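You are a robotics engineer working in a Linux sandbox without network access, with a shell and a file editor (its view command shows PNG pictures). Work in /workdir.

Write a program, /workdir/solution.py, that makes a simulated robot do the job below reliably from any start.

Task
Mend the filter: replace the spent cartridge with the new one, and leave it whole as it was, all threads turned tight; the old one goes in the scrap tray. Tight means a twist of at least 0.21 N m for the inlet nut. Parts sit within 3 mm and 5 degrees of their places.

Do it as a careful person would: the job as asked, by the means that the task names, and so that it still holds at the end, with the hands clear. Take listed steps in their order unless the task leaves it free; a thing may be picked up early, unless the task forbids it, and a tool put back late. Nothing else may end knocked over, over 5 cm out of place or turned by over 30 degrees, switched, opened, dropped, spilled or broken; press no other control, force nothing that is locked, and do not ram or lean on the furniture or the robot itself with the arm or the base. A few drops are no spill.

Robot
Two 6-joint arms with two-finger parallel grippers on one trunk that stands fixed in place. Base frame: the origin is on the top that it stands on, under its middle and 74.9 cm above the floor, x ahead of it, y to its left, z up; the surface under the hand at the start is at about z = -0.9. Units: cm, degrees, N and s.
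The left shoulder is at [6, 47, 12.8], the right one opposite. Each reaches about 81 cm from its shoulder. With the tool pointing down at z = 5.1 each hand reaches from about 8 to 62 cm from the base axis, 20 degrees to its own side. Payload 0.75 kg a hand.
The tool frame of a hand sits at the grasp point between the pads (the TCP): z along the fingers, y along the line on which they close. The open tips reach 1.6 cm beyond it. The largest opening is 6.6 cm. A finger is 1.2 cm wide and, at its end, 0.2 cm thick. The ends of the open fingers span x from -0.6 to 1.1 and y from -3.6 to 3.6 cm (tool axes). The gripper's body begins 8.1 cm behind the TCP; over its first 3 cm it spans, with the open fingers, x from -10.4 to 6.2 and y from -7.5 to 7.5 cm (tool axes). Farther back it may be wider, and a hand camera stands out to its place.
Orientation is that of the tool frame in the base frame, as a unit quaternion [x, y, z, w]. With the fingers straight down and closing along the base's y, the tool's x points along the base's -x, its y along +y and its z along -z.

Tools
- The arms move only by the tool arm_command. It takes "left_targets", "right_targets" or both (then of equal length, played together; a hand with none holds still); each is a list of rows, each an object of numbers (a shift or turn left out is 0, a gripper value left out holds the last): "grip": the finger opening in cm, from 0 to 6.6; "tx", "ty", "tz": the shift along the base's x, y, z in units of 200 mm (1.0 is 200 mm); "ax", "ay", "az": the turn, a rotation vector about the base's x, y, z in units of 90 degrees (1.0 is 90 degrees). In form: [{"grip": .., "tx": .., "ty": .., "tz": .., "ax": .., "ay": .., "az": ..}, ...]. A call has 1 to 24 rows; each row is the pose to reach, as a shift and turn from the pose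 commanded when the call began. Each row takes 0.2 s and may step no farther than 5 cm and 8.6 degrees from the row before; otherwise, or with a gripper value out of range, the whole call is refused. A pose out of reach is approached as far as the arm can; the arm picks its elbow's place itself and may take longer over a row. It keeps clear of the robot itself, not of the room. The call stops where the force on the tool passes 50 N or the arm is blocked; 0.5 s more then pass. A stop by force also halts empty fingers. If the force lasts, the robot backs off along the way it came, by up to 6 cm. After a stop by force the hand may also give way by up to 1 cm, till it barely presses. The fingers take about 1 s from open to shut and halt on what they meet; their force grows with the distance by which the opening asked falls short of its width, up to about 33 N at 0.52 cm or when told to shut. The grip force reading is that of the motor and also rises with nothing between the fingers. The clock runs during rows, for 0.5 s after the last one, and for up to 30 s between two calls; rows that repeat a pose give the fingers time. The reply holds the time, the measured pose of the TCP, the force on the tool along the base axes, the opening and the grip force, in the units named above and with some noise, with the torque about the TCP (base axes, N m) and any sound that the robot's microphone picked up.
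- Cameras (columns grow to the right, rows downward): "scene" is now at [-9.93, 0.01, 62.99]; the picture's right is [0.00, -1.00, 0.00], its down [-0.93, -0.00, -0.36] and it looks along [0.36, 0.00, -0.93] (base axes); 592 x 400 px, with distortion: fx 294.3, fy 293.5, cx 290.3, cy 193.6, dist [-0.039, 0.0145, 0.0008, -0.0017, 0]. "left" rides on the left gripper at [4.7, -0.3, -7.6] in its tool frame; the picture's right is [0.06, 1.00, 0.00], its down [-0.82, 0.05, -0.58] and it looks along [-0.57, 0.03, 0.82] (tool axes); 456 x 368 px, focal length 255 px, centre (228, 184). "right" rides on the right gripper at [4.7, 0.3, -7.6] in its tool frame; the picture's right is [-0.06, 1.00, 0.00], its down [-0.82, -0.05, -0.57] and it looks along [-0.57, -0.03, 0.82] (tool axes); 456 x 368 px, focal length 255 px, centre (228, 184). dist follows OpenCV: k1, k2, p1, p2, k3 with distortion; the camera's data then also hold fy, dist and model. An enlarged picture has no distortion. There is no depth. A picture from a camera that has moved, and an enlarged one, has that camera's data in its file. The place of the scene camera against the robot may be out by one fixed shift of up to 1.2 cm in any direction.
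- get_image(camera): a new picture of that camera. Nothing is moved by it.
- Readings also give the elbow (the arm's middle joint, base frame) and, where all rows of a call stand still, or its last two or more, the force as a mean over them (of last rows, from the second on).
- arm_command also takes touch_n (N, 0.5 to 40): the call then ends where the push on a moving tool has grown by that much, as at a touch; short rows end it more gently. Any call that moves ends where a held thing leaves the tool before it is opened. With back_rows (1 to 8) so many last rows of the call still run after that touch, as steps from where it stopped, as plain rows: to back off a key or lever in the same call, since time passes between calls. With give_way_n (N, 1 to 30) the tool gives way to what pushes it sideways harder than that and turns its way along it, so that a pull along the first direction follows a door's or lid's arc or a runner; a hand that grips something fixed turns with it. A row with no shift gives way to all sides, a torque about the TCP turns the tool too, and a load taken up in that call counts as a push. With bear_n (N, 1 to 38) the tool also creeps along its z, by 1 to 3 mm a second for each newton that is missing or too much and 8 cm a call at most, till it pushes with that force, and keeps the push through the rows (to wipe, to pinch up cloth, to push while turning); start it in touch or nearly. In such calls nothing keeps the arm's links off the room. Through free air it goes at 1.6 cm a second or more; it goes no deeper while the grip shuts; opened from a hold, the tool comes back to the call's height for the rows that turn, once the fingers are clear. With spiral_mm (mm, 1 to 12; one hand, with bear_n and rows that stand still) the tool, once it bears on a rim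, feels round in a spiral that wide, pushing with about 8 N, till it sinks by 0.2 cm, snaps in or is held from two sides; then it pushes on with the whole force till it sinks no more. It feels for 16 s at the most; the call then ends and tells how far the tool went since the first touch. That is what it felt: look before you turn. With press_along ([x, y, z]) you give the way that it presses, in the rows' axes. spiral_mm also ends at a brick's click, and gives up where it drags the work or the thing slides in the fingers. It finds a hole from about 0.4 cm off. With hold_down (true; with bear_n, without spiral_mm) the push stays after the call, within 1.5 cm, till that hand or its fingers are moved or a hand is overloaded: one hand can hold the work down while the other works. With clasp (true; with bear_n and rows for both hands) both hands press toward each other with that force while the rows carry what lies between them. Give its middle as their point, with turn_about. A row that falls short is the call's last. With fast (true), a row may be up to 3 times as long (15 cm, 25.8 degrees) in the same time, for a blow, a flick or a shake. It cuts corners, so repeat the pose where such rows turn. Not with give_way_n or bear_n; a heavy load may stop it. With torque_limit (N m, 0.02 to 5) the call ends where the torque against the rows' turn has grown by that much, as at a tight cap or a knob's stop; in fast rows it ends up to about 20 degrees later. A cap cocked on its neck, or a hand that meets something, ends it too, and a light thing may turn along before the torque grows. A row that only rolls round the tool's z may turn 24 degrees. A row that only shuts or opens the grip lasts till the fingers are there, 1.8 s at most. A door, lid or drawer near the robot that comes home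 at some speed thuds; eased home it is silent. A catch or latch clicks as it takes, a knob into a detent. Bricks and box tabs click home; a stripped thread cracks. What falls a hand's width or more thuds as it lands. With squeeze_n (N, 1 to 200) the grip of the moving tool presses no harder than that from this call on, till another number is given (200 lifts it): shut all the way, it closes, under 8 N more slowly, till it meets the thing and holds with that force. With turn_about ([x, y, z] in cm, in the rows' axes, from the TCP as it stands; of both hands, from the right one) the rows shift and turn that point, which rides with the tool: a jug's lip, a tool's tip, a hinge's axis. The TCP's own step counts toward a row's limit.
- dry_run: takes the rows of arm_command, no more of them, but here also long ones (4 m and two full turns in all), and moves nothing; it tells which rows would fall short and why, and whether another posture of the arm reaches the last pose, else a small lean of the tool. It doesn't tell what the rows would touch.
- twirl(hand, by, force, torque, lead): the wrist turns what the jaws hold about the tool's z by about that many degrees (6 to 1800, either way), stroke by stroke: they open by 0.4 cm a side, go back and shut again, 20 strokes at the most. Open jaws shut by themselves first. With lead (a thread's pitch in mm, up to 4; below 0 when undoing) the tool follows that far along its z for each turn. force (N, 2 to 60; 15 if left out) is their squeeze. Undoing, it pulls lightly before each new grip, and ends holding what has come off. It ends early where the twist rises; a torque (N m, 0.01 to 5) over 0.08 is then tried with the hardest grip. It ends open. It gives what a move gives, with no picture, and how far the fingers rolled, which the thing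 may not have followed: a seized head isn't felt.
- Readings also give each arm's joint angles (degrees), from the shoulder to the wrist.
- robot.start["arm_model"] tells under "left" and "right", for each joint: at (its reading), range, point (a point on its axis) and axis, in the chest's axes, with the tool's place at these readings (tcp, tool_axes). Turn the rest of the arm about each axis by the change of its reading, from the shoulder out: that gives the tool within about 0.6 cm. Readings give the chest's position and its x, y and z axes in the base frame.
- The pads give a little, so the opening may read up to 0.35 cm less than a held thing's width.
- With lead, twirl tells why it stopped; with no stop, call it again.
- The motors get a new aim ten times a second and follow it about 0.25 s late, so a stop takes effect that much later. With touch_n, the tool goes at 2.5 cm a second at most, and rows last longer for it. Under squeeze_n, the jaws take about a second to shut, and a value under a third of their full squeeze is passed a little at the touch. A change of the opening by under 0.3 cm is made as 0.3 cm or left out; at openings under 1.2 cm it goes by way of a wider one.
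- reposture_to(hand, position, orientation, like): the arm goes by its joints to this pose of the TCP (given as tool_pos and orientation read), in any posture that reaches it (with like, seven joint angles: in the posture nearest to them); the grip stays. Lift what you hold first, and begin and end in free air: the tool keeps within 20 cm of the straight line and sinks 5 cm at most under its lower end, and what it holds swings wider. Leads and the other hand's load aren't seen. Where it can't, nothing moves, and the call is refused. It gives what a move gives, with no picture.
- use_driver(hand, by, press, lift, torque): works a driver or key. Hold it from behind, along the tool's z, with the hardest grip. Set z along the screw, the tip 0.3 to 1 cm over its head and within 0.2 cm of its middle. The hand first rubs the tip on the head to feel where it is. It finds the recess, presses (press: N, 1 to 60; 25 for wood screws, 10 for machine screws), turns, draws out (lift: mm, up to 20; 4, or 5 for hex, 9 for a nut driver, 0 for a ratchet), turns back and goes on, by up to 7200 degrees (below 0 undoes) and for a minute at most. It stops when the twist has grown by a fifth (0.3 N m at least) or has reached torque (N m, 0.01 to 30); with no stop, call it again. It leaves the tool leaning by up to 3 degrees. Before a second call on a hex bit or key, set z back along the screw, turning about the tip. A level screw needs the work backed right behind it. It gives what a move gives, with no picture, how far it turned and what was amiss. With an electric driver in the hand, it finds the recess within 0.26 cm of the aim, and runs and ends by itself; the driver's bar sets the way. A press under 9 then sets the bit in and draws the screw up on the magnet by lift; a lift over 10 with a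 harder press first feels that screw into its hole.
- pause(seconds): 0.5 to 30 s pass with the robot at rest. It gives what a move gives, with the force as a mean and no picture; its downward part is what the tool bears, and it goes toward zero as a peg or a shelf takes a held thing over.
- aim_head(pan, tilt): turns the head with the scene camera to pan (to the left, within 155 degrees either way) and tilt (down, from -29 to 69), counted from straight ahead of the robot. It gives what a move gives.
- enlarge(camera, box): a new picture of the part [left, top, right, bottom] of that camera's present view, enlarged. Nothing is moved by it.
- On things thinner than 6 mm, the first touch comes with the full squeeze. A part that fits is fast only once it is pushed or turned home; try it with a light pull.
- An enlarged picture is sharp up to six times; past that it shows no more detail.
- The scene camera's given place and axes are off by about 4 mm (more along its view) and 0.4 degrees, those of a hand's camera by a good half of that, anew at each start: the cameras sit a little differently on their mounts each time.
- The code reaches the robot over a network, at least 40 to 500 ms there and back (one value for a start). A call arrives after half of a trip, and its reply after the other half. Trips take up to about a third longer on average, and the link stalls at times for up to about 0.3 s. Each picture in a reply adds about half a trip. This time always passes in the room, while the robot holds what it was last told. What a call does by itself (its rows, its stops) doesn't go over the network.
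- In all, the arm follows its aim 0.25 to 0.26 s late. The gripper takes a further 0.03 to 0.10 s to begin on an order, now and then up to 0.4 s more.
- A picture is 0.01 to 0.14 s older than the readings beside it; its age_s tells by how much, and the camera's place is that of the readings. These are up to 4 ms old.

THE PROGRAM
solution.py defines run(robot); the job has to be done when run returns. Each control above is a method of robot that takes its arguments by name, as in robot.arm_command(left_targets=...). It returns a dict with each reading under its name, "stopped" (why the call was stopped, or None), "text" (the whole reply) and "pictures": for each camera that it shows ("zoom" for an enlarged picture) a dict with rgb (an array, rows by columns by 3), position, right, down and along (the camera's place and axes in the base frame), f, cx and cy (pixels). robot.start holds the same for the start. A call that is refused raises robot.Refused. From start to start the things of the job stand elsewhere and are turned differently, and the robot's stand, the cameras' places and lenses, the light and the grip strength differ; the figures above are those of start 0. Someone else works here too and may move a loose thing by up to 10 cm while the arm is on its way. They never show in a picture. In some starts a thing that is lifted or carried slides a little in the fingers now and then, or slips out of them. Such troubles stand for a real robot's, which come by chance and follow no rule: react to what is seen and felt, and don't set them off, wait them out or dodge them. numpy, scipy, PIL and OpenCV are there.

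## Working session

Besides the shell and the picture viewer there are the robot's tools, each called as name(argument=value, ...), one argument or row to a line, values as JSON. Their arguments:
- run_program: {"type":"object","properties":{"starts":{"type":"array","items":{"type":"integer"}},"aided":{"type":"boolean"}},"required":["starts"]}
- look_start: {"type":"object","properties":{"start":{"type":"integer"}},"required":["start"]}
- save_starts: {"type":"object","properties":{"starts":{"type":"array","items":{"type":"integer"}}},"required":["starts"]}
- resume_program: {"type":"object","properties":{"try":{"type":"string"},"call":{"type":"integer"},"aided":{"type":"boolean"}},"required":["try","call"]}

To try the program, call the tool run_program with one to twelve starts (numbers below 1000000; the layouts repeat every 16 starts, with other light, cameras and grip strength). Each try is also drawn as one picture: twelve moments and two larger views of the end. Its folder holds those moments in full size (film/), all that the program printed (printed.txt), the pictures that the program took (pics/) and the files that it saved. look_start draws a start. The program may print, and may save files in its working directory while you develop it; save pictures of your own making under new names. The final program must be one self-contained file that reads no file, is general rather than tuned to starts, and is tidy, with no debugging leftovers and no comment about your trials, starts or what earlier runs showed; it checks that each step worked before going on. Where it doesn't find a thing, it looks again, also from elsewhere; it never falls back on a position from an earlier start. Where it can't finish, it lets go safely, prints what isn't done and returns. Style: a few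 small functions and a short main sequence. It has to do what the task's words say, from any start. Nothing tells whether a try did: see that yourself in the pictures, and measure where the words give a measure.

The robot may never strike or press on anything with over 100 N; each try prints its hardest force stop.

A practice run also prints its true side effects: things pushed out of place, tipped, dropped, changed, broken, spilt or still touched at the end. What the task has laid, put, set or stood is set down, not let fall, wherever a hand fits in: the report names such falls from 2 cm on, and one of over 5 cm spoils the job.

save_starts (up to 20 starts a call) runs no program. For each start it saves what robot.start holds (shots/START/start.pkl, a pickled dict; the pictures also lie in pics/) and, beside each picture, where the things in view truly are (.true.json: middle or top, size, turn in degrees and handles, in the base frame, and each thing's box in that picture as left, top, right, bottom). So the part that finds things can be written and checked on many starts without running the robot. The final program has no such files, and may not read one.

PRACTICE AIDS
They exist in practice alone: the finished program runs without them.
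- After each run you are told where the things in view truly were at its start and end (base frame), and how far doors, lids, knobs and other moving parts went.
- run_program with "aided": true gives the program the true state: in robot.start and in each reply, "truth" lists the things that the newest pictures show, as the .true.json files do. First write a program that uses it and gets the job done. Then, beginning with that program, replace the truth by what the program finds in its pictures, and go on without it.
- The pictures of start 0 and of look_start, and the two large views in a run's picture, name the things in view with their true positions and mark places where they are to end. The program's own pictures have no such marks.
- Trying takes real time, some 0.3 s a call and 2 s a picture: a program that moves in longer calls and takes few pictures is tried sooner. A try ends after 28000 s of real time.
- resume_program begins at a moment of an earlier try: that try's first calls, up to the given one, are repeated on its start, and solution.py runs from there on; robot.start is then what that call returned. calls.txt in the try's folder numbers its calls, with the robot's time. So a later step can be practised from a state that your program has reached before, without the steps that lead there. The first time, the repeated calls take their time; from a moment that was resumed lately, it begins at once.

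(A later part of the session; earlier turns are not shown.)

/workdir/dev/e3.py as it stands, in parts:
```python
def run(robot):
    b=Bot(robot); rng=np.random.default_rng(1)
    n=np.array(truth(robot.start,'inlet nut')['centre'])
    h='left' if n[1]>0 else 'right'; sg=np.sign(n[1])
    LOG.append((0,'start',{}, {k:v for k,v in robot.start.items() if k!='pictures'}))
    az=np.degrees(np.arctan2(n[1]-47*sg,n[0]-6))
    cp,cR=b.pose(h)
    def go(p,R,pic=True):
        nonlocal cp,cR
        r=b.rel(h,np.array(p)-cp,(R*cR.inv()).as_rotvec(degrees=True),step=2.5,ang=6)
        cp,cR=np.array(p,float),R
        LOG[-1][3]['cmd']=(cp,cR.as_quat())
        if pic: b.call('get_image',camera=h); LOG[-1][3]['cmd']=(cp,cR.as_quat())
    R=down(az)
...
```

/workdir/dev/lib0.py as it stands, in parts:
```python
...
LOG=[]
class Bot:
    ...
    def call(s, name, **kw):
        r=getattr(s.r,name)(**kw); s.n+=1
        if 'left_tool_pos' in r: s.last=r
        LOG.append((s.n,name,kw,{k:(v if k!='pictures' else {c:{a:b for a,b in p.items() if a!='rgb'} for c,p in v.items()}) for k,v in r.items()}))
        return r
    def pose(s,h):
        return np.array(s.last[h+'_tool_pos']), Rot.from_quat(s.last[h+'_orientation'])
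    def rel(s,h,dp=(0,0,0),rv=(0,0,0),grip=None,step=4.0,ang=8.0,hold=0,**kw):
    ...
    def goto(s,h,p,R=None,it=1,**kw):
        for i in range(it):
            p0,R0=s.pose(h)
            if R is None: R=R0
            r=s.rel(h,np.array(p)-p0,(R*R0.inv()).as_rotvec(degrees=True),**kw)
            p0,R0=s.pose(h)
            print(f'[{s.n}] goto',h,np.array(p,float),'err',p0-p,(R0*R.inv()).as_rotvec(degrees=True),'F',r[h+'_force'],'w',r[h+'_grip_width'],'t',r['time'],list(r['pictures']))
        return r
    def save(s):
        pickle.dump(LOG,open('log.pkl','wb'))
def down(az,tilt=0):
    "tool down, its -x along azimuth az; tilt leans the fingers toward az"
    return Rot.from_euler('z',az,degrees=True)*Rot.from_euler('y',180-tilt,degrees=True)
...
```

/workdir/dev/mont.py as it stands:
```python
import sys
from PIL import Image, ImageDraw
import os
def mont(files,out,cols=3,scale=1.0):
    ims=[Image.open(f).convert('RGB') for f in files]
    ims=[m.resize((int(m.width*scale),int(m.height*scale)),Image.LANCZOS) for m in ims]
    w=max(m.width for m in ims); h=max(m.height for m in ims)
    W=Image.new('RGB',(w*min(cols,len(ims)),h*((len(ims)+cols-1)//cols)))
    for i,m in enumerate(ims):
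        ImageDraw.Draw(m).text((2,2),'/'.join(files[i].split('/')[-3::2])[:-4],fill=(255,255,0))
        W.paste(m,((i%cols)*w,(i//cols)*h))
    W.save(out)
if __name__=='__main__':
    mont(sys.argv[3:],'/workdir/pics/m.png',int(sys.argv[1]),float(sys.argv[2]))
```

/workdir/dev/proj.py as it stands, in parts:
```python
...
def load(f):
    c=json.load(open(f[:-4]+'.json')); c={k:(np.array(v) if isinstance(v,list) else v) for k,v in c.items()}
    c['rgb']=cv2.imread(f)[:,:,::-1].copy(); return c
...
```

```bash
cd /workdir; cat > dev/kin.py <<'EOF'
import numpy as np, pickle, glob
from scipy.spatial.transform import Rotation as Rot
np.set_printoptions(precision=2, suppress=True, linewidth=170)
J=[0,1,3,4,5,6]
class Arm:
    def __init__(s,start,h):
        m=start['arm_model'][h]; c=np.array(start['chest position'])
        s.q0=np.array(m['at'])[J]; s.pt=np.array(m['point'])[J]+c; s.ax=np.array(m['axis'])[J]
        s.ax/=np.linalg.norm(s.ax,axis=1)[:,None]
        s.tcp=np.array(m['tcp'])+c; s.R=Rot.from_matrix(np.array(m['tool_axes']).T).as_matrix()
    def fk(s,q,full=False):
        R=np.eye(3); t=np.zeros(3); A=[];P=[]
        for a,p,d in zip(s.ax,s.pt,np.radians(q-s.q0)):
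            A.append(R@a); P.append(R@p+t)
            Q=Rot.from_rotvec(a*d).as_matrix()
            t=t+R@(p-Q@p); R=R@Q
        p=R@s.tcp+t
        if full: return p,R@s.R,np.array(A),np.array(P)
        return p,R@s.R
    def ik(s,p,R,q):
        q=np.array(q,float)
        for i in range(20):
            p0,R0,A,P=s.fk(q,True)
            Jm=np.vstack([np.cross(A,p0-P).T,A.T])
            e=np.r_[p-p0,Rot.from_matrix(R@R0.T).as_rotvec()]
            q+=np.degrees(np.linalg.solve(Jm,e))
            if np.abs(e).max()<1e-6: break
        return q
EOF
python3 - <<'EOF'
import sys; sys.path.insert(0,'dev')
from kin import *
for run in ['007_start0','007_start16','007_start2']:
    L=pickle.load(open(f'runs/{run}/log.pkl','rb'))
    A=Arm(L[0][3],'left'); prev=None; E=[]; D=[]
    for l in L[1:]:
        r=l[3]
        if l[1]!='arm_command' or 'cmd' not in r: continue
        q=np.array(r['left_joint angles'])[J]
        p,R=A.fk(q); Rr=Rot.from_quat(r['left_orientation'])
        E.append(np.r_[p-r['left_tool_pos'],(Rot.from_matrix(R)*Rr.inv()).as_rotvec(degrees=True)])
        qc=A.ik(r['cmd'][0],Rot.from_quat(r['cmd'][1]).as_matrix(),q)
        if prev is not None and run=='007_start0' and l[0]<64: print(l[0],'dq',qc-prev,'lag',q-qc,'F',r['left_force'])
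        if prev is not None: D.append(np.r_[qc-prev,q-qc])
        prev=qc
    print(run,'fk err mean',np.mean(E,0),'std',np.std(E,0))
    D=np.array(D)
    for j in range(6):
        a=D[D[:,j]>3,6+j]; b=D[D[:,j]<-3,6+j]
        print('  j',j,'pos %.2f±%.2f neg %.2f±%.2f'%(a.mean(),a.std(),b.mean(),b.std()))
EOF
```

```text
2 dq [ 69.36 -22.5   26.06  -0.04  -4.02 -14.47] lag [-0.28 -0.25 -0.7   0.3   0.21  0.09] F [0.2, 0.7, 1.6]
3 dq [ 11.34  29.03  -8.99   0.01 -20.04  11.34] lag [-0.41 -0.59  0.69  0.19  0.05 -0.45] F [0.0, 7.3, -2.6]
5 dq [-4.67  0.84 -1.02 -0.    0.18 -4.67] lag [ 0.05 -0.62  0.72  0.2  -0.13 -0.08] F [-1.6, 7.4, -2.9]
7 dq [ 4.67 -0.84  1.02  0.   -0.18  4.67] lag [-0.31  0.21 -0.01  0.19 -0.05 -0.45] F [0.1, -4.0, 2.9]
9 dq [ 4.75 -0.37  0.45  0.   -0.08  4.75] lag [-0.16  0.69 -0.16  0.09  0.03 -0.3 ] F [0.9, -6.8, 2.3]
11 dq [-4.75  0.37 -0.45 -0.    0.08 -4.75] lag [ 0.29  0.21  0.39  0.09 -0.05  0.15] F [-1.2, 2.2, -2.7]
13 dq [-0.56 -5.58  6.48 -0.   -0.91 -0.56] lag [ 0.04  1.19 -0.29  0.09  0.16  0.01] F [-0.2, -8.5, 2.5]
15 dq [ 0.56  5.58 -6.48  0.    0.91  0.56] lag [-0.21 -0.69  0.59  0.09 -0.35 -0.25] F [0.0, 7.7, -2.9]
17 dq [ 0.47  5.68 -7.16  0.    1.48  0.47] lag [ 0.01 -0.46  0.45  0.09 -0.23 -0.12] F [0.1, 7.3, -5.2]
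19 dq [-0.47 -5.68  7.16 -0.   -1.48 -0.47] lag [ 0.29  1.51 -0.51  0.09  0.15  0.15] F [-0.4, -10.3, 2.5]
21 dq [-0.   -0.18 -5.51 -0.    5.7   0.  ] lag [ 0.19  1.4   0.41  0.09 -0.35  0.15] F [0.1, -1.4, -4.7]
23 dq [ 0.    0.18  5.51  0.   -5.7  -0.  ] lag [ 0.29  1.21 -0.51  0.09  0.35  0.15] F [0.1, -8.3, 2.7]
25 dq [ 0.    0.74  4.88  0.   -5.62 -0.  ] lag [ 0.29  0.48 -0.39  0.09  0.37  0.05] F [0.6, -6.0, 2.3]
27 dq [-0.   -0.74 -4.88 -0.    5.62  0.  ] lag [ 0.09  1.21  0.69  0.09 -0.55  0.05] F [-0.4, -0.9, -4.0]
29 dq [ 0.54  6.61 -7.81 -0.99 11.14  0.51] lag [-0.15 -0.9   1.    0.18 -0.89 -0.16] F [0.3, 8.8, -3.2]
31 dq [ -0.54  -6.61   7.81   0.99 -11.14  -0.51] lag [ 0.29  1.31 -0.21 -0.11  0.35  0.15] F [0.0, -9.5, 1.8]
33 dq [ -0.65  -6.38   7.96   1.23 -11.5   -0.89] lag [ 0.14  1.3  -0.26  0.06  0.45 -0.16] F [-0.2, -8.9, 1.6]
35 dq [ 0.65  6.38 -7.96 -1.23 11.5   0.89] lag [-0.01 -0.89  0.99  0.19 -0.75 -0.25] F [0.0, 8.2, -3.3]
37 dq [-5.38  1.06 -0.71  9.8   1.72 -6.07] lag [ 0.47 -0.64  0.6  -0.41 -0.37  0.62] F [-2.7, 7.4, -3.4]
39 dq [ 5.38 -1.06  0.71 -9.8  -1.72  6.07] lag [-0.41  0.41  0.09  0.69 -0.15 -0.55] F [1.3, -6.3, 2.7]
41 dq [  5.49  -0.34   0.99 -10.04  -0.69   6.44] lag [-0.31  0.75 -0.3   0.43  0.14 -0.59] F [1.1, -7.6, 3.4]
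43 dq [-5.49  0.34 -0.99 10.04  0.69 -6.44] lag [ 0.39  0.41  0.49 -0.41 -0.25  0.35] F [-1.2, 2.9, -3.6]
45 dq [-0.    0.   -0.    0.01 -0.   10.  ] lag [ 0.29  0.41  0.39 -0.11 -0.15 -0.25] F [-0.1, 2.7, -4.7]
47 dq [  0.    -0.     0.    -0.01   0.   -10.  ] lag [ 0.19  0.41  0.39 -0.11 -0.15  0.25] F [-1.6, 3.0, -3.6]
49 dq [  0.    -0.     0.    -0.01  -0.   -10.  ] lag [ 0.08  0.41  0.39  0.   -0.15  0.15] F [-1.2, 2.8, -4.5]
51 dq [-0.    0.   -0.    0.01  0.   10.  ] lag [ 0.09  0.41  0.39 -0.01 -0.15 -0.45] F [-0.2, 2.4, -3.8]
53 dq [   0.01   -0.03    0.03   -0.04   -0.07 -119.99] lag [-0.22  0.44 -0.64  0.73  1.33 -0.16] F [-0.2, 4.6, -0.3]
55 dq [ 0.    0.01 -0.01 -0.01  0.03 40.  ] lag [-0.33  0.43 -0.52  0.84  0.89 -0.97] F [-0.3, 3.1, -1.2]
57 dq [-0.    0.01 -0.01  0.02  0.03 39.99] lag [-0.32  0.42 -0.51  0.42  0.46 -0.66] F [-0.4, -3.6, 3.9]
59 dq [-0.02  0.   -0.    0.06  0.   79.98] lag [ 0.39  0.42  0.09 -0.64  0.06  0.16] F [0.2, 1.5, -2.6]
61 dq [-0.01 -0.01  0.01  0.02 -0.03 39.99] lag [ 0.5   0.43 -0.12 -0.95  0.59  0.07] F [0.5, 5.2, -5.2]
63 dq [ 0.   -0.01  0.01 -0.01 -0.03 40.  ] lag [ 0.5   0.44 -0.53 -0.75  1.23  0.17] F [1.0, 4.7, -1.1]
007_start0 fk err mean [ 0.   -0.   -0.01 -0.   -0.01 -0.02] std [0.02 0.02 0.02 0.07 0.04 0.06]
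  j 0 pos -0.04±0.29 neg 0.47±0.31
  j 1 pos -0.82±0.45 neg 1.01±0.51
  j 2 pos -0.54±0.24 neg 0.72±0.27
  j 3 pos -0.62±0.35 neg -0.04±0.38
  j 4 pos -0.42±0.29 neg 0.48±0.36
  j 5 pos -0.16±0.39 neg 0.36±0.31
007_start16 fk err mean [ 0.    0.   -0.   -0.01 -0.   -0.01] std [0.02 0.02 0.03 0.07 0.05 0.07]
  j 0 pos 0.09±0.24 neg 0.50±0.20
  j 1 pos -0.76±0.55 neg 1.03±0.58
  j 2 pos -0.38±0.39 neg 0.88±0.30
  j 3 pos -0.65±0.30 neg -0.20±0.26
  j 4 pos -0.35±0.32 neg 0.50±0.50
  j 5 pos -0.10±0.32 neg 0.49±0.24
007_start2 fk err mean [-0.01  0.   -0.   -0.   -0.   -0.  ] std [0.02 0.02 0.02 0.06 0.04 0.06]
  j 0 pos -0.20±0.30 neg 0.22±0.27
  j 1 pos -0.87±0.53 neg 0.88±0.48
  j 2 pos -0.59±0.19 neg 0.88±0.18
  j 3 pos -0.21±0.37 neg 0.32±0.36
  j 4 pos -0.23±0.28 neg 0.62±0.37
  j 5 pos -0.36±0.26 neg 0.21±0.28
```

```bash
cd /workdir; cat > dev/sfm.py <<'EOF'
import sys,os; sys.path.insert(0,'/workdir/dev')
from kin import *
import cv2, json
from scipy.optimize import least_squares
from scipy.sparse import lil_matrix
def dataset(run,h='left'):
    L=pickle.load(open(f'/workdir/runs/{run}/log.pkl','rb'))
    files=sorted(glob.glob(f'/workdir/runs/{run}/pics/*_{h}.png'))[1:]
    recs=[]; last=None
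    for l in L[1:]:
        if h+'_tool_pos' in l[3]: last=l[3]
        if l[1]=='get_image' and l[2]['camera']==h: recs.append((last,l[3]))
    assert len(recs)==len(files),(len(recs),len(files))
    return L[0][3],recs,files
def sfm(run,h='left'):
    start,recs,files=dataset(run,h)
    G=[cv2.imread(f,0) for f in files]
    med=np.percentile(np.array(G),90,axis=0)
    mask=cv2.erode((med>75).astype(np.uint8),np.ones((9,9),np.uint8))
    sift=cv2.SIFT_create(900,contrastThreshold=0.015,enable_precise_upscale=True)
    K=[];D=[]
    for g in G:
        k,d=sift.detectAndCompute(g,mask); K.append(np.array([p.pt for p in k])); D.append(np.sqrt(d/d.sum(1,keepdims=True)))
    C=[r[1]['pictures'][h] for r in recs]
    R0=np.array([np.stack([c['right'],c['down'],c['along']],1) for c in C]); R0=Rot.from_matrix(R0); P0=np.array([c['position'] for c in C])
    N=len(G); off=np.cumsum([0]+[len(k) for k in K]); par=np.arange(off[-1])
    def find(a):
        while par[a]!=a: par[a]=par[par[a]]; a=par[a]
        return a
    Km=np.array([[255,0,227.5],[0,255,183.5],[0,0,1]])
    for i in range(N):
        for j in range(i):
            S=D[i]@D[j].T; a=S.argmax(1); s=np.partition(S,-2,axis=1)
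            ok=(S.argmax(0)[a]==np.arange(len(a)))&(np.sqrt(np.maximum(2-2*s[:,-1],0))<0.7*np.sqrt(2-2*s[:,-2]))
            ii=np.where(ok)[0]; jj=a[ok]
            if len(ii)<15: continue
            E,m=cv2.findEssentialMat(K[i][ii],K[j][jj],Km,cv2.RANSAC,0.999,0.7)
            if m is None or m.sum()<12: continue
            for u,v in zip(ii[m.ravel()>0],jj[m.ravel()>0]): par[find(off[i]+u)]=find(off[j]+v)
    tr={}
    for i in range(N):
        for u in range(len(K[i])): tr.setdefault(find(off[i]+u),[]).append((i,u))
    X=[];obs=[]
    Rm=R0.as_matrix()
    for t in tr.values():
        ims=[i for i,u in t]
        if len(t)<5 or len(set(ims))<len(ims): continue
        uv=np.array([(K[i][u]-[227.5,183.5])/255 for i,u in t])
        d=np.einsum('nij,nj->ni',Rm[ims],np.c_[uv,np.ones(len(t))]); d/=np.linalg.norm(d,axis=1)[:,None]
        M=np.eye(3)-d[:,:,None]*d[:,None]
        if np.ptp(P0[ims],axis=0).max()<4: continue
        x=np.linalg.solve(M.sum(0),np.einsum('nij,nj->i',M,P0[ims]))
        if not 8<((x-P0[ims])*d).sum(1).min()<200: continue
        obs+=[(i,len(X),*w) for i,w in zip(ims,uv)]; X.append(x)
    obs=np.array(obs); X=np.array(X); ci=obs[:,0].astype(int); pi=obs[:,1].astype(int); uv=obs[:,2:]
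    R=Rm.copy(); P=P0.copy()
    import scipy.sparse as sp, scipy.sparse.linalg as spl
    for it in range(30):
        d=X[pi]-P[ci]; c=np.einsum('nji,nj->ni',R[ci],d); e=(c[:,:2]/c[:,2:]-uv)*255
        Jc=np.zeros((len(c),2,3)); Jc[:,0,0]=Jc[:,1,1]=1/c[:,2]; Jc[:,:,2]=-c[:,:2]/c[:,2:]**2; Jc*=255
        JX=np.einsum('nij,nkj->nik',Jc,R[ci]); Jr=np.cross(JX,d[:,None,:])
        sc=max(0.3,8*0.7**it); w=1/np.sqrt(1+(e**2).sum(1)/sc**2)
        V=np.concatenate([-JX,Jr,JX],2)*w[:,None,None]
        cols=np.concatenate([ci[:,None]*6+np.arange(6),6*N+pi[:,None]*3+np.arange(3)],1)
        Jm=sp.csr_matrix((V.ravel(),(np.repeat(np.arange(2*len(c)),9),np.repeat(cols,2,0).ravel())),shape=(2*len(c),6*N+3*len(X)))
        pw=np.r_[np.tile([.1,.1,.1,1,1,1],N),np.zeros(3*len(X))]
        pe=np.r_[np.c_[P-P0,(Rot.from_matrix(R)*R0.inv()).as_rotvec()].ravel(),np.zeros(3*len(X))]
        H=Jm.T@Jm+sp.diags(pw+1e-4); g=Jm.T@(e*w[:,None]).ravel()+pw*pe
        dx=-spl.spsolve(H.tocsc(),g); dc=dx[:6*N].reshape(N,6)
        P+=dc[:,:3]; R=Rot.from_rotvec(dc[:,3:]).as_matrix()@R; X+=dx[6*N:].reshape(-1,3)
    en=np.linalg.norm(e,axis=1)
    print(run,'pts',len(X),'obs',len(obs),'median err',np.median(en),'inl/img',np.bincount(ci[en<0.6],minlength=N))
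    pickle.dump(dict(start=start,recs=recs,files=files,R=R,P=P,X=X,R0=Rm,P0=P0,inl=np.bincount(ci[en<0.6],minlength=N),ci=ci,pi=pi,uv=uv,en=en),open(f'/workdir/dev/sfm_{run}.pkl','wb'))
if __name__=='__main__':
    for r in sys.argv[1:]: sfm(r)
EOF
time python3 dev/sfm.py 007_start0 007_start16 007_start2 007_start11
```

```text
007_start0 pts 206 obs 2456 median err 0.24322535555929717 inl/img [55 42 50 30 59 29 59 27 51 36 55 33 56 21 49 40 47 41 50 40 55 40 50 33 49  0 17 23 29 31  4 12 44 40 39 15 43 34 43 27 26 25 32 54 18 34 43 19 11  4  2]
007_start16 pts 485 obs 5581 median err 0.28520248871663256 inl/img [ 99  75 109  68 105  77 107  66  93  91 104  81  91  56  92  89 107  75  93  89 123  82 113  76  86   5  35  50  69  85  17  35 107  72 103  54  99  93  86  65  51  50
  81 121  40  99  93  42  33  17   6]
007_start2 pts 377 obs 4291 median err 0.2615092534185652 inl/img [ 80  68  97  49  70  60  96  63  77  82  82  67  73  57  91  70  80  55 100  82  93  69  86  56  94  13  21  29  59  70  27  37  67  49  47  62  45  40  61  51  32  34
  67  80  43  69  59  33  27  10   0]
007_start11 pts 353 obs 3926 median err 0.30338364380195026 inl/img [86 51 70 46 59 68 80 48 77 66 82 64 63 55 73 49 88 51 78 63 77 67 81 56 84  0 17 14 49 47 16 32 72 51 50 48 40 48 48 51 38 31 56 66 43 25 54 23 26 17  5]
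real	0m50.631s
user	1m20.280s
sys	0m1.036s
```

```bash
cd /workdir; cat > dev/fit1.py <<'EOF'
import sys; sys.path.insert(0,'/workdir/dev')
from kin import *
from scipy.optimize import least_squares
for run in sys.argv[1:]:
    S=pickle.load(open(f'dev/sfm_{run}.pkl','rb')); A=Arm(S['start'],'left')
    ok=S['inl']>=28
    Q=np.array([np.array(r[0]['left_joint angles'])[J] for r in S['recs']])
    QC=np.array([A.ik(r[1]['cmd'][0],Rot.from_quat(r[1]['cmd'][1]).as_matrix(),q) for r,q in zip(S['recs'],Q)])
    F=[A.fk(q,True) for q in Q]
    # gravity torque proxies
    def grav(f):
        p,R,ax,pt=f; g=np.array([0,0,-1.])
        ms=[(0.8,(pt[1]+pt[2])/2+0.2*(pt[2]-pt[1]),1),(0.7,pt[2]+0.5*(pt[4]-pt[2]),2),(1.0,p+R@[-1,0,-11],5)]
        return np.array([sum(m*9.81*np.cross(c-pt[j],g)@ax[j]/100 for m,c,k in ms if k>=j) for j in range(6)])
    T=np.array([grav(f) for f in F])
    def res(x,use,raw=False):
        out=[]
        off=x[:6]; comp=x[6:12]*use[0]; bl=x[12:18]*use[1]; W=Rot.from_rotvec(x[18:21],degrees=True); t=x[21:24]; sc=1+x[24]/100
        Cm=Rot.from_rotvec(x[25:28],degrees=True); ct=x[28:31]
        for i in np.where(ok)[0]:
            dq=off+comp*T[i]+bl*np.clip((QC[i]-Q[i])/[.3,.8,.6,.4,.4,.3],-1,1)
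            p0,R0=F[i][:2]; p,R=A.fk(Q[i]+dq)
            M=R@R0.T; Rc=M@S['R0'][i]@Cm.as_matrix(); Pc=p+M@(S['P0'][i]-p0)+Rc@ct
            Pt=W.apply(S['P'][i]-[10,10,10])*sc+[10,10,10]+t; Rt=W.as_matrix()@S['R'][i]
            out.append(np.r_[(Pt-Pc)*10,Rot.from_matrix(Rt@Rc.T).as_rotvec(degrees=True)*4])
        out=np.array(out)
        if raw: return out
        return np.r_[out.ravel(),x[:18]/3,x[18:25]/30,x[25:28]/0.3,x[28:31]/0.2]
    for use in ((0,0),(1,0),(1,1)):
        o=least_squares(res,np.zeros(31),args=(use,),loss='soft_l1'); e=res(o.x,use,True); x=o.x
        print(run,use,'rms mm',e[:,:3].std(0),'deg',e[:,3:].std(0)/4,'off',x[:6],'comp',x[6:12],'bl',x[12:18],'W',x[18:25],'cam',x[25:])
    if run==sys.argv[1]:
        print(T[0],T[-8])
        for i,ee in zip(np.where(ok)[0],e): print(i,ee/[1,1,1,4,4,4],T[i][3:]) if i%2 else 0
EOF
python3 dev/fit1.py 007_start16 007_start0 007_start2 007_start11
```

```text
007_start16 (0, 0) rms mm [0.57 0.39 0.32] deg [0.09 0.11 0.05] off [ 0.1   0.08  0.49  1.97  0.3  -2.32] comp [ 0.  0.  0.  0. -0.  0.] bl [ 0.  0.  0. -0. -0. -0.] W [ 0.37  1.04 -1.   -0.84  0.31 -0.48  0.41] cam [ 0.02  0.06  0.08 -0.02 -0.17  0.05]
007_start16 (1, 0) rms mm [0.57 0.4  0.32] deg [0.09 0.1  0.05] off [ 0.1   0.13  0.21  1.99  0.31 -2.33] comp [-0.    0.    0.07  0.32  0.15  0.21] bl [-0. -0. -0. -0. -0.  0.] W [ 0.44  1.08 -1.   -0.86  0.32 -0.56  0.43] cam [-0.01  0.06  0.07 -0.02 -0.18  0.09]
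007_start16 (1, 1) rms mm [0.57 0.41 0.32] deg [0.08 0.1  0.04] off [ 0.09  0.11  0.25  1.95  0.31 -2.32] comp [-0.    0.    0.07  0.34  0.09  0.41] bl [ 0.01 -0.    0.    0.04 -0.02  0.03] W [ 0.43  1.07 -0.99 -0.85  0.33 -0.59  0.45] cam [-0.03  0.04  0.07 -0.02 -0.19  0.09]
[ 0.    5.39  4.05  0.    0.1  -0.  ] [ 0.    4.36  4.16 -0.02  0.18  0.02]
1 [-0.02  0.4  -0.18 -0.06  0.05 -0.01] [-0.01  0.1  -0.  ]
3 [ 0.09 -0.24  0.02  0.01 -0.01  0.04] [ 0.01  0.08 -0.  ]
5 [ 0.5   0.24 -0.01 -0.05  0.06 -0.  ] [ 0.    0.08 -0.  ]
7 [-0.38  0.21  0.05 -0.01 -0.09  0.01] [ 0.   0.1 -0. ]
9 [-0.2   0.09 -0.03  0.05 -0.02  0.03] [ 0.    0.07 -0.  ]
11 [ 0.42  0.   -0.01 -0.05  0.03  0.03] [ 0.    0.09 -0.  ]
13 [-0.16 -0.06  0.21  0.03  0.04  0.01] [ 0.02 -0.05 -0.  ]
15 [ 0.02  0.23  0.04 -0.09 -0.03  0.02] [-0.01  0.23  0.  ]
17 [-0.43  0.09 -0.09 -0.09  0.01  0.  ] [-0.15  0.07  0.02]
19 [-0.05  0.07  0.04  0.05 -0.03  0.03] [ 0.16  0.09 -0.02]
21 [ 0.29  0.1   0.15 -0.    0.02 -0.04] [ 0.02  0.08 -0.  ]
23 [-0.21  0.04  0.1  -0.03 -0.03  0.04] [-0.01  0.08  0.  ]
27 [ 0.5   0.29 -0.18 -0.13  0.08 -0.05] [-0.07  0.07  0.  ]
29 [-0.8  -1.21 -0.24  0.16 -0.1   0.09] [ 0.1  0.  -0. ]
31 [ 0.84 -0.05 -0.59 -0.04  0.12 -0.09] [ 0.11 -0.04 -0.01]
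33 [ 0.34 -0.18  0.26  0.1   0.06  0.01] [ 0.16  0.09 -0.01]
35 [-0.05  0.31 -0.37 -0.   -0.   -0.09] [ 0.16  0.14 -0.  ]
37 [-0.   -0.3   0.19  0.03 -0.01 -0.02] [0.05 0.16 0.01]
39 [ 0.44 -0.07  0.54  0.04  0.17 -0.06] [ 0.17 -0.05 -0.02]
41 [-0.56  0.12 -0.54 -0.04 -0.15  0.01] [-0.07  0.03  0.01]
43 [ 0.39 -0.08  0.06 -0.01  0.06 -0.03] [-0.02  0.18  0.02]
45 [ 0.3  -0.02  0.09  0.1  -0.03  0.  ] [ 0.03  0.21 -0.  ]
47 [-0.49  0.24 -0.    0.01  0.09  0.  ] [-0.01  0.1  -0.  ]
007_start0 (0, 0) rms mm [0.49 0.34 0.4 ] deg [0.07 0.09 0.05] off [ 0.02  0.56  0.3   2.05  0.64 -2.48] comp [ 0. -0.  0. -0. -0. -0.] bl [ 0. -0. -0.  0.  0. -0.] W [ 0.56  1.49 -0.51 -1.15  0.35 -0.67  1.16] cam [-0.12  0.    0.06 -0.28 -0.31 -0.17]
007_start0 (1, 0) rms mm [0.48 0.32 0.37] deg [0.08 0.09 0.05] off [ 0.01  0.78  1.53  1.96  0.62 -2.44] comp [ 0.   -0.03 -0.31  0.3   0.36 -0.57] bl [ 0. -0. -0. -0.  0.  0.] W [ 0.56  1.41 -0.47 -1.09  0.34 -0.69  1.09] cam [-0.15 -0.01  0.05 -0.27 -0.33 -0.15]
007_start0 (1, 1) rms mm [0.47 0.33 0.36] deg [0.07 0.09 0.05] off [ 0.02  0.81  1.54  1.97  0.57 -2.44] comp [-0.   -0.03 -0.31  0.34  0.49 -0.61] bl [-0.01  0.    0.01  0.    0.03 -0.  ] W [ 0.57  1.41 -0.48 -1.1   0.33 -0.72  1.11] cam [-0.17 -0.    0.06 -0.27 -0.32 -0.15]
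007_start2 (0, 0) rms mm [0.45 0.42 0.35] deg [0.06 0.1  0.06] off [-0.03  0.03 -0.17  4.14 -0.63 -0.53] comp [-0.  0.  0. -0. -0.  0.] bl [ 0.  0. -0.  0. -0.  0.] W [-0.66  2.47 -0.64 -1.73 -0.75 -0.06 -0.69] cam [-0.03 -0.03  0.01 -0.14 -0.02  0.5 ]
007_start2 (1, 0) rms mm [0.46 0.43 0.34] deg [0.06 0.09 0.06] off [-0.04  0.05 -0.37  4.13 -0.62 -0.53] comp [ 0.    0.    0.06  0.2  -0.13  0.02] bl [-0.  0. -0.  0.  0.  0.] W [-0.6   2.48 -0.63 -1.73 -0.74 -0.11 -0.66] cam [-0.04 -0.04  0.01 -0.14 -0.02  0.51]
007_start2 (1, 1) rms mm [0.45 0.43 0.33] deg [0.06 0.09 0.06] off [-0.03  0.04 -0.35  4.16 -0.64 -0.54] comp [-0.   -0.    0.06  0.18 -0.2   0.07] bl [ 0.   -0.01 -0.02 -0.   -0.03  0.01] W [-0.62  2.5  -0.63 -1.75 -0.73 -0.1  -0.71] cam [-0.04 -0.03  0.01 -0.14 -0.02  0.51]
007_start11 (0, 0) rms mm [0.51 0.37 0.55] deg [0.06 0.13 0.06] off [ 0.16 -0.58  0.12  2.18  0.54  1.25] comp [ 0.  0.  0. -0.  0. -0.] bl [ 0. -0.  0.  0.  0.  0.] W [-0.44  1.06 -0.37 -1.01 -0.04  0.4  -0.33] cam [0.13 0.17 0.1  0.   0.06 0.13]
007_start11 (1, 0) rms mm [0.51 0.37 0.53] deg [0.06 0.12 0.06] off [ 0.15 -0.62 -0.97  2.2   0.57  1.25] comp [-0.    0.    0.26 -0.35 -0.55  0.92] bl [ 0. -0.  0. -0.  0.  0.] W [-0.5   1.07 -0.37 -1.01 -0.06  0.49 -0.34] cam [0.17 0.18 0.1  0.   0.09 0.09]
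007_start11 (1, 1) rms mm [0.5  0.38 0.49] deg [0.06 0.12 0.06] off [ 0.15 -0.63 -0.82  2.18  0.56  1.24] comp [-0.    0.01  0.25 -0.18 -0.55  0.92] bl [-0.01 -0.03 -0.    0.06  0.01  0.02] W [-0.48  1.02 -0.37 -0.99 -0.07  0.43 -0.32] cam [ 0.1   0.14  0.08 -0.01  0.1   0.1 ]
```

```bash
cd /workdir; cat > dev/e4.py <<'EOF'
def run(robot):
    b=Bot(robot); h='left'
    LOG.append((0,'start',{}, {k:v for k,v in robot.start.items() if k!='pictures'}))
    A=Arm(robot.start,h)
    cp,cR=b.pose(h)
    def go(p,R,**kw):
        nonlocal cp,cR
        r=b.rel(h,np.array(p)-cp,(R*cR.inv()).as_rotvec(degrees=True),**kw)
        cp,cR=np.array(p,float),R
        LOG[-1][3]['cmd']=(cp,cR.as_quat())
    R=down(-84)
    go([cp[0],cp[1],33],cR); go([12,28,30],R); go([10,11,20],R)
    q=A.ik(cp,cR.as_matrix(),np.array(b.last['left_joint angles'])[J])
    sg=np.array([1,-1,1,1,1,1])
    for k in list(np.arange(0,3.01,0.2))+list(np.arange(2.8,-3.01,-0.2))+list(np.arange(-2.8,0.01,0.4)):
        p,Rm=A.fk(q+k*sg); go(p,Rot.from_matrix(Rm),hold=1); LOG[-1][3]['k']=k
    b.call('pause',seconds=5); b.call('pause',seconds=20)
    go([12,22,20],down(-84))
    b.goto('right',[12,-12,22],down(90,55))
    b.call('get_image',camera='right')
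    go([12,22,20],down(-174))
    b.call('get_image',camera='right')
    b.call('enlarge',camera='right',box=[130,100,330,300])
    b.goto('right',[14,-26,22],down(115,55))
    b.call('get_image',camera='right')
    b.goto('right',[0,-30,22],down(90,55))
    b.call('get_image',camera='right')
    b.save()
EOF
cat dev/lib0.py dev/kin.py dev/e4.py > solution.py
```

```text
(no output)
```

run_program(
  starts=[0,16],
)

```text
start 0: the program ran to its end; ended at 98 s after 69 calls; force stops 0; side effects: pressed on partition with the arm or base; picture: runs/008_start0/film.png
truly, at the start (base frame, cm): new cartridge middle [9.6, -3.0, 0.9], turned 155.0 degrees; filter housing middle [9.9, 11.0, 7.5], turned -100.0 degrees; inlet nut middle [9.9, 11.0, 13.3], turned -94.0 degrees; scrap top [1.1, -23.0, -0.5], turned -100.0 degrees
truly, at the end (base frame, cm): new cartridge middle [9.6, -3.0, 0.9], turned 155.0 degrees; filter housing middle [9.9, 11.0, 7.5], turned -100.0 degrees; inlet nut middle [9.9, 11.0, 13.3], turned -94.0 degrees; scrap top [1.1, -23.0, -0.5], turned -100.0 degrees; scrap tray middle [1.1, -23.0, 0.9], turned -100.0 degrees; leaflet middle [32.3, -2.2, 13.2], turned -84.0 degrees
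[61] goto right [ 12. -12.  22.] err [-0.16 -0.06  0.27] [0.31 0.07 0.22] F [0.7, -1.3, 4.1] w 6.6 t 90.7 []
[66] goto right [ 14. -26.  22.] err [-0.1   0.01 -0.18] [ 0.17  0.34 -0.64] F [-2.0, -1.1, -1.0] w 6.6 t 95.6 []
   STOP stopped in row 4 (right hand): the arm was blocked (upper arm on something outside); the commanded pose is now the measured one
[68] goto right [  0. -30.  22.] err [ 9.25  1.15 -1.31] [-4.41  4.88 -5.69] F [1.4, 2.5, 0.0] w 6.6 t 97.6 []

start 16: the program ran to its end; ended at 119 s after 69 calls; force stops 0; side effects: pressed on partition with the arm or base; picture: runs/008_start16/film.png
truly, at the start (base frame, cm): new cartridge middle [9.6, -3.0, 0.9], turned 155.0 degrees; filter housing middle [9.9, 11.0, 7.5], turned -100.0 degrees; inlet nut middle [9.9, 11.0, 13.3], turned -94.0 degrees; scrap top [1.1, -23.0, -0.5], turned -100.0 degrees
truly, at the end (base frame, cm): new cartridge middle [9.6, -3.0, 0.9], turned 155.0 degrees; filter housing middle [9.9, 11.0, 7.5], turned -100.0 degrees; inlet nut middle [9.9, 11.0, 13.3], turned -94.0 degrees; scrap top [1.1, -23.0, -0.5], turned -100.0 degrees; scrap tray middle [1.1, -23.0, 0.9], turned -100.0 degrees; leaflet middle [32.3, -2.2, 13.2], turned -84.0 degrees
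[61] goto right [ 12. -12.  22.] err [-0.02 -0.22  0.41] [ 0.09 -0.22  0.07] F [0.4, -0.2, 4.3] w 6.59 t 108.6 []
[66] goto right [ 14. -26.  22.] err [-0.12  0.17 -0.23] [ 0.12 -0.12 -0.49] F [-2.7, -0.6, 1.6] w 6.59 t 115.2 []
   STOP stopped in row 4 (right hand): the arm was blocked (upper arm on something outside); the commanded pose is now the measured one
[68] goto right [  0. -30.  22.] err [ 6.85  1.67 -0.86] [-2.81  2.08  5.66] F [2.4, -1.6, -0.1] w 6.59 t 118.0 []
```

```bash
cd /workdir; python3 - <<'EOF'
import sys; sys.path.insert(0,'dev')
from kin import *
import cv2
im=np.full((700,1500,3),255,np.uint8)
for ri,run in enumerate(['008_start0','008_start16']):
    L=pickle.load(open(f'runs/{run}/log.pkl','rb'))
    A=Arm(L[0][3],'left'); D=[];T=[];K=[]
    for l in L[1:]:
        r=l[3]
        if l[1]=='pause': print(r['left_joint angles'],r['left_tool_pos'])
        if 'k' not in r: continue
        q=np.array(r['left_joint angles'])[J]
        qc=A.ik(r['cmd'][0],Rot.from_quat(r['cmd'][1]).as_matrix(),q)
        p,R,ax,pt=A.fk(q,True)
        F=np.array(r.get('left_mean force',r['left_force'])); M=np.array(r['left_torque'])
        T.append(np.cross(ax,p-pt)@F/100+ax@M); D.append(qc-q); K.append(r['k']); lastr=r
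    print(lastr['left_joint angles'],lastr['left_tool_pos'])
    D=np.array(D);T=np.array(T);K=np.array(K)
    for j in range(6):
        c=np.polyfit(D[:,j],T[:,j],1); print(run,j,'kp',c,'res deg',np.std(T[:,j]-np.polyval(c,D[:,j]))/abs(c[0]),'lag range',D[:,j].min(),D[:,j].max())
        pts=np.c_[250+500*(j%3)+K*70,175+350*(j//3)-D[:,j]*100].astype(np.int32)
        cv2.line(im,(500*(j%3),175+350*(j//3)),(500*(j%3)+490,175+350*(j//3)),(0,0,0))
        cv2.polylines(im,[pts],False,[(255,0,0),(0,0,255)][ri],1,cv2.LINE_AA)
cv2.imwrite('pics/m2.png',im)
EOF
python3 dev/mont.py 3 1.2 $(ls runs/008_start0/pics/*.png | tail -5)
```

```text
[83.5, 2.0, 0.0, 94.4, -0.1, 84.3, -0.6] [10.18, 10.68, 19.23]
[83.5, 2.0, 0.0, 94.4, -0.1, 84.3, -0.6] [10.17, 10.69, 19.23]
[83.5, 2.0, 0.0, 94.4, -0.1, 84.3, -0.6] [10.18, 10.68, 19.23]
008_start0 0 kp [-0.82 -0.02] res deg 0.24194975314242229 lag range -0.342709414708807 0.45729058529116173
008_start0 1 kp [0.2  0.26] res deg 1.9279841750010478 lag range -1.4444969761668816 0.7555030238331488
008_start0 2 kp [-5.57 -0.84] res deg 0.19998887228671383 lag range -0.8034220030826589 0.4965779969173951
008_start0 3 kp [-0.57 -0.03] res deg 0.2095358615026148 lag range -0.39387686462235316 0.3061231353776539
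008_start0 4 kp [-4.13  0.24] res deg 0.2121552745855365 lag range -0.5122680606867078 0.5877319393132865
008_start0 5 kp [-0.04  0.  ] res deg 0.7157243880292756 lag range -0.38994374256872183 0.5100562574312275
[83.4, 2.1, 0.0, 94.7, -0.1, 84.1, -0.6] [10.21, 10.75, 19.04]
[83.4, 2.1, 0.0, 94.7, -0.1, 84.1, -0.6] [10.21, 10.75, 19.04]
[83.4, 2.1, 0.0, 94.7, -0.1, 84.1, -0.6] [10.21, 10.74, 19.04]
008_start16 0 kp [-0.81 -0.09] res deg 0.2967234223727141 lag range -0.4387603510802478 0.26123964891978346
008_start16 1 kp [0.2  0.31] res deg 1.696699468526818 lag range -1.3400626209435416 0.6599373790565237
008_start16 2 kp [-5.61 -1.97] res deg 0.19852760827689708 lag range -0.9107976465508614 0.2892023534491699
008_start16 3 kp [-0.69  0.09] res deg 0.218058702846131 lag range -0.2037938286276328 0.4962061713723749
008_start16 4 kp [-4.99  1.29] res deg 0.14931111316171122 lag range -0.3061658528965552 0.7938341471034391
008_start16 5 kp [-0.08 -0.01] res deg 0.3352885205409282 lag range -0.5931184263965273 0.406881573603493
```

View /workdir/pics/m2.png

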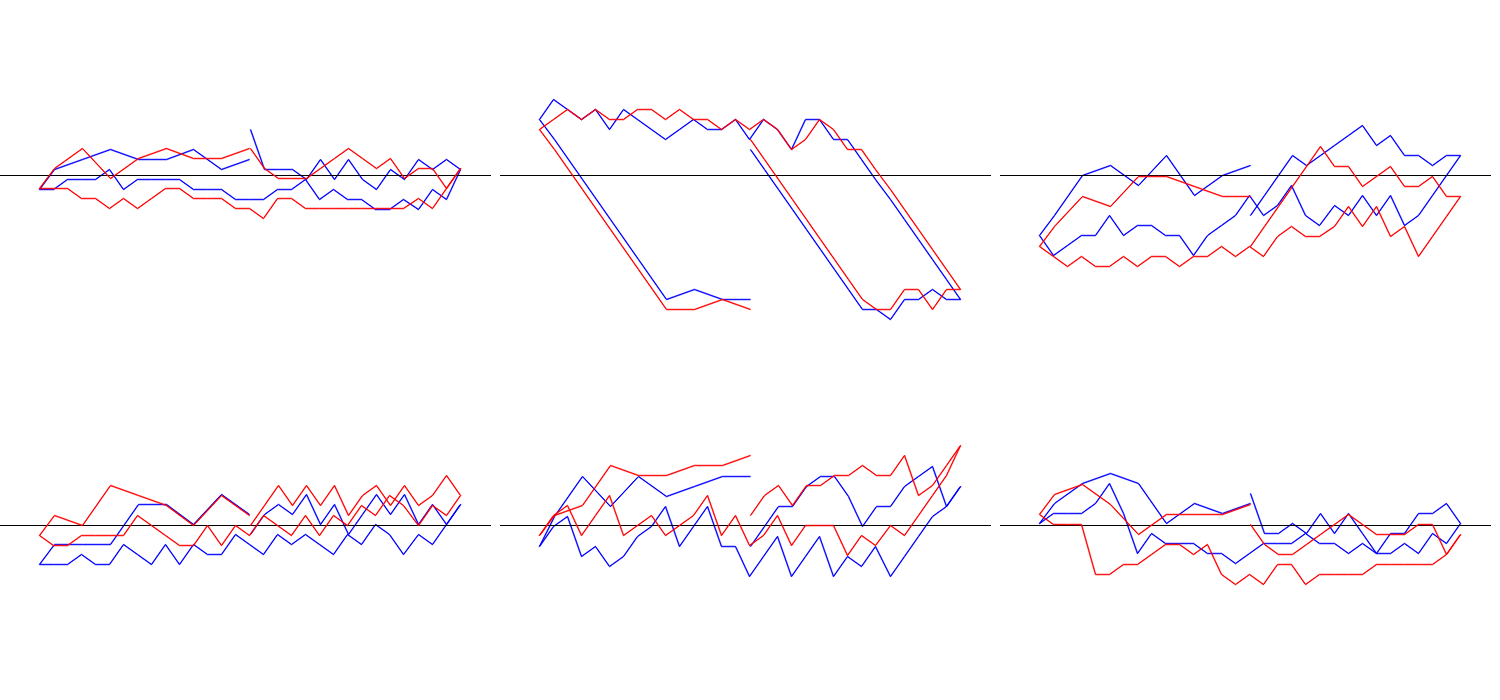

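View /workdir/pics/m.png

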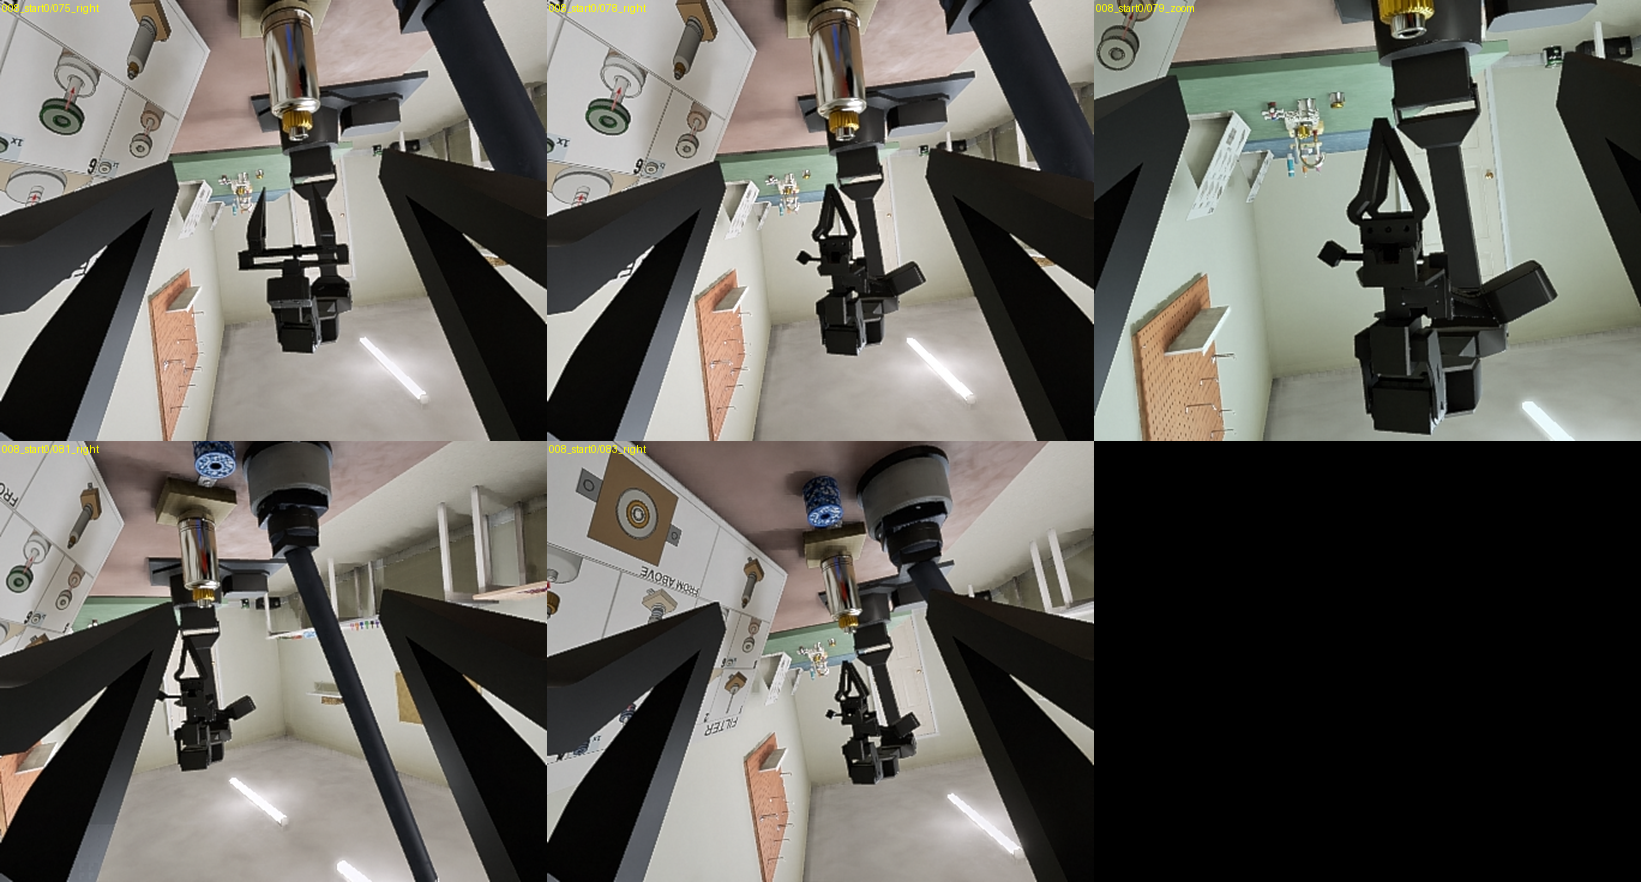

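```bash
cd /workdir; python3 - <<'EOF'
import pickle
for run in ['008_start0','008_start16']:
  L=pickle.load(open(f'runs/{run}/log.pkl','rb'))
  for l in L[-9:]:
    if 'right_elbow' in l[3]: print(l[3]['right_elbow'],l[3]['right_joint angles'])
EOF
cat > dev/e4.py <<'EOF'
def run(robot):
    b=Bot(robot); h='left'
    LOG.append((0,'start',{}, {k:v for k,v in robot.start.items() if k!='pictures'}))
    A=Arm(robot.start,h)
    cp,cR=b.pose(h)
    def go(p,R,**kw):
        nonlocal cp,cR
        r=b.rel(h,np.array(p)-cp,(R*cR.inv()).as_rotvec(degrees=True),**kw)
        cp,cR=np.array(p,float),R
        LOG[-1][3]['cmd']=(cp,cR.as_quat())
    R=down(-84)
    go([cp[0],cp[1],33],cR); go([12,28,30],R); go([10,11,20],R)
    q=A.ik(cp,cR.as_matrix(),np.array(b.last['left_joint angles'])[J])
    for j in (4,2,0,3,1):
      top=1.5 if j!=1 else 2.5
      for k in list(np.arange(0,top+.01,0.1))+list(np.arange(top-.1,-top-.01,-0.1))+[0]:
        p,Rm=A.fk(q+k*np.eye(6)[j]); go(p,Rot.from_matrix(Rm)); LOG[-1][3]['k']=(j,k)
    b.save()
EOF
cat dev/lib0.py dev/kin.py dev/e4.py > solution.py
```

```text
[3.1, -55.89, 41.88] [72.3, -29.1, 0.0, 135.1, 37.2, 24.7, -45.0]
[3.19, -55.9, 41.91] [72.5, -29.0, 0.0, 135.1, 37.2, 24.7, -45.0]
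[-6.19, -52.01, 40.41] [22.4, -36.8, 0.0, 140.6, 55.6, 83.9, -102.3]
[-12.39, -65.21, 29.31] [44.8, -68.6, 0.0, 150.7, 36.9, 62.0, -44.3]
[3.0, -56.09, 41.9] [72.0, -29.4, 0.0, 134.9, 36.6, 25.4, -44.7]
[3.1, -56.0, 41.89] [72.1, -29.3, 0.0, 135.0, 37.3, 25.1, -45.1]
[-6.1, -52.21, 40.4] [23.1, -36.8, 0.0, 140.6, 55.6, 83.2, -102.4]
[-11.8, -65.39, 29.6] [46.1, -67.9, 0.0, 150.7, 42.7, 65.5, -55.5]
```

run_program(
  starts=[0],
  aided=true,
)

```text
start 0: the program ran to its end; ended at 221 s after 268 calls; force stops 0; side effects: none; picture: runs/009_start0/film.png
truly, at the start (base frame, cm): new cartridge middle [9.6, -3.0, 0.9], turned 155.0 degrees; filter housing middle [9.9, 11.0, 7.5], turned -100.0 degrees; inlet nut middle [9.9, 11.0, 13.3], turned -94.0 degrees; scrap top [1.1, -23.0, -0.5], turned -100.0 degrees
truly, at the end (base frame, cm): new cartridge middle [9.6, -3.0, 0.9], turned 155.0 degrees; filter housing middle [9.9, 11.0, 7.5], turned -100.0 degrees; inlet nut middle [9.9, 11.0, 13.3], turned -94.0 degrees; scrap top [1.1, -23.0, -0.5], turned -100.0 degrees; leaflet middle [32.3, -2.2, 13.2], turned -84.0 degrees; scrap tray middle [1.1, -23.0, 0.9], turned -100.0 degrees
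```

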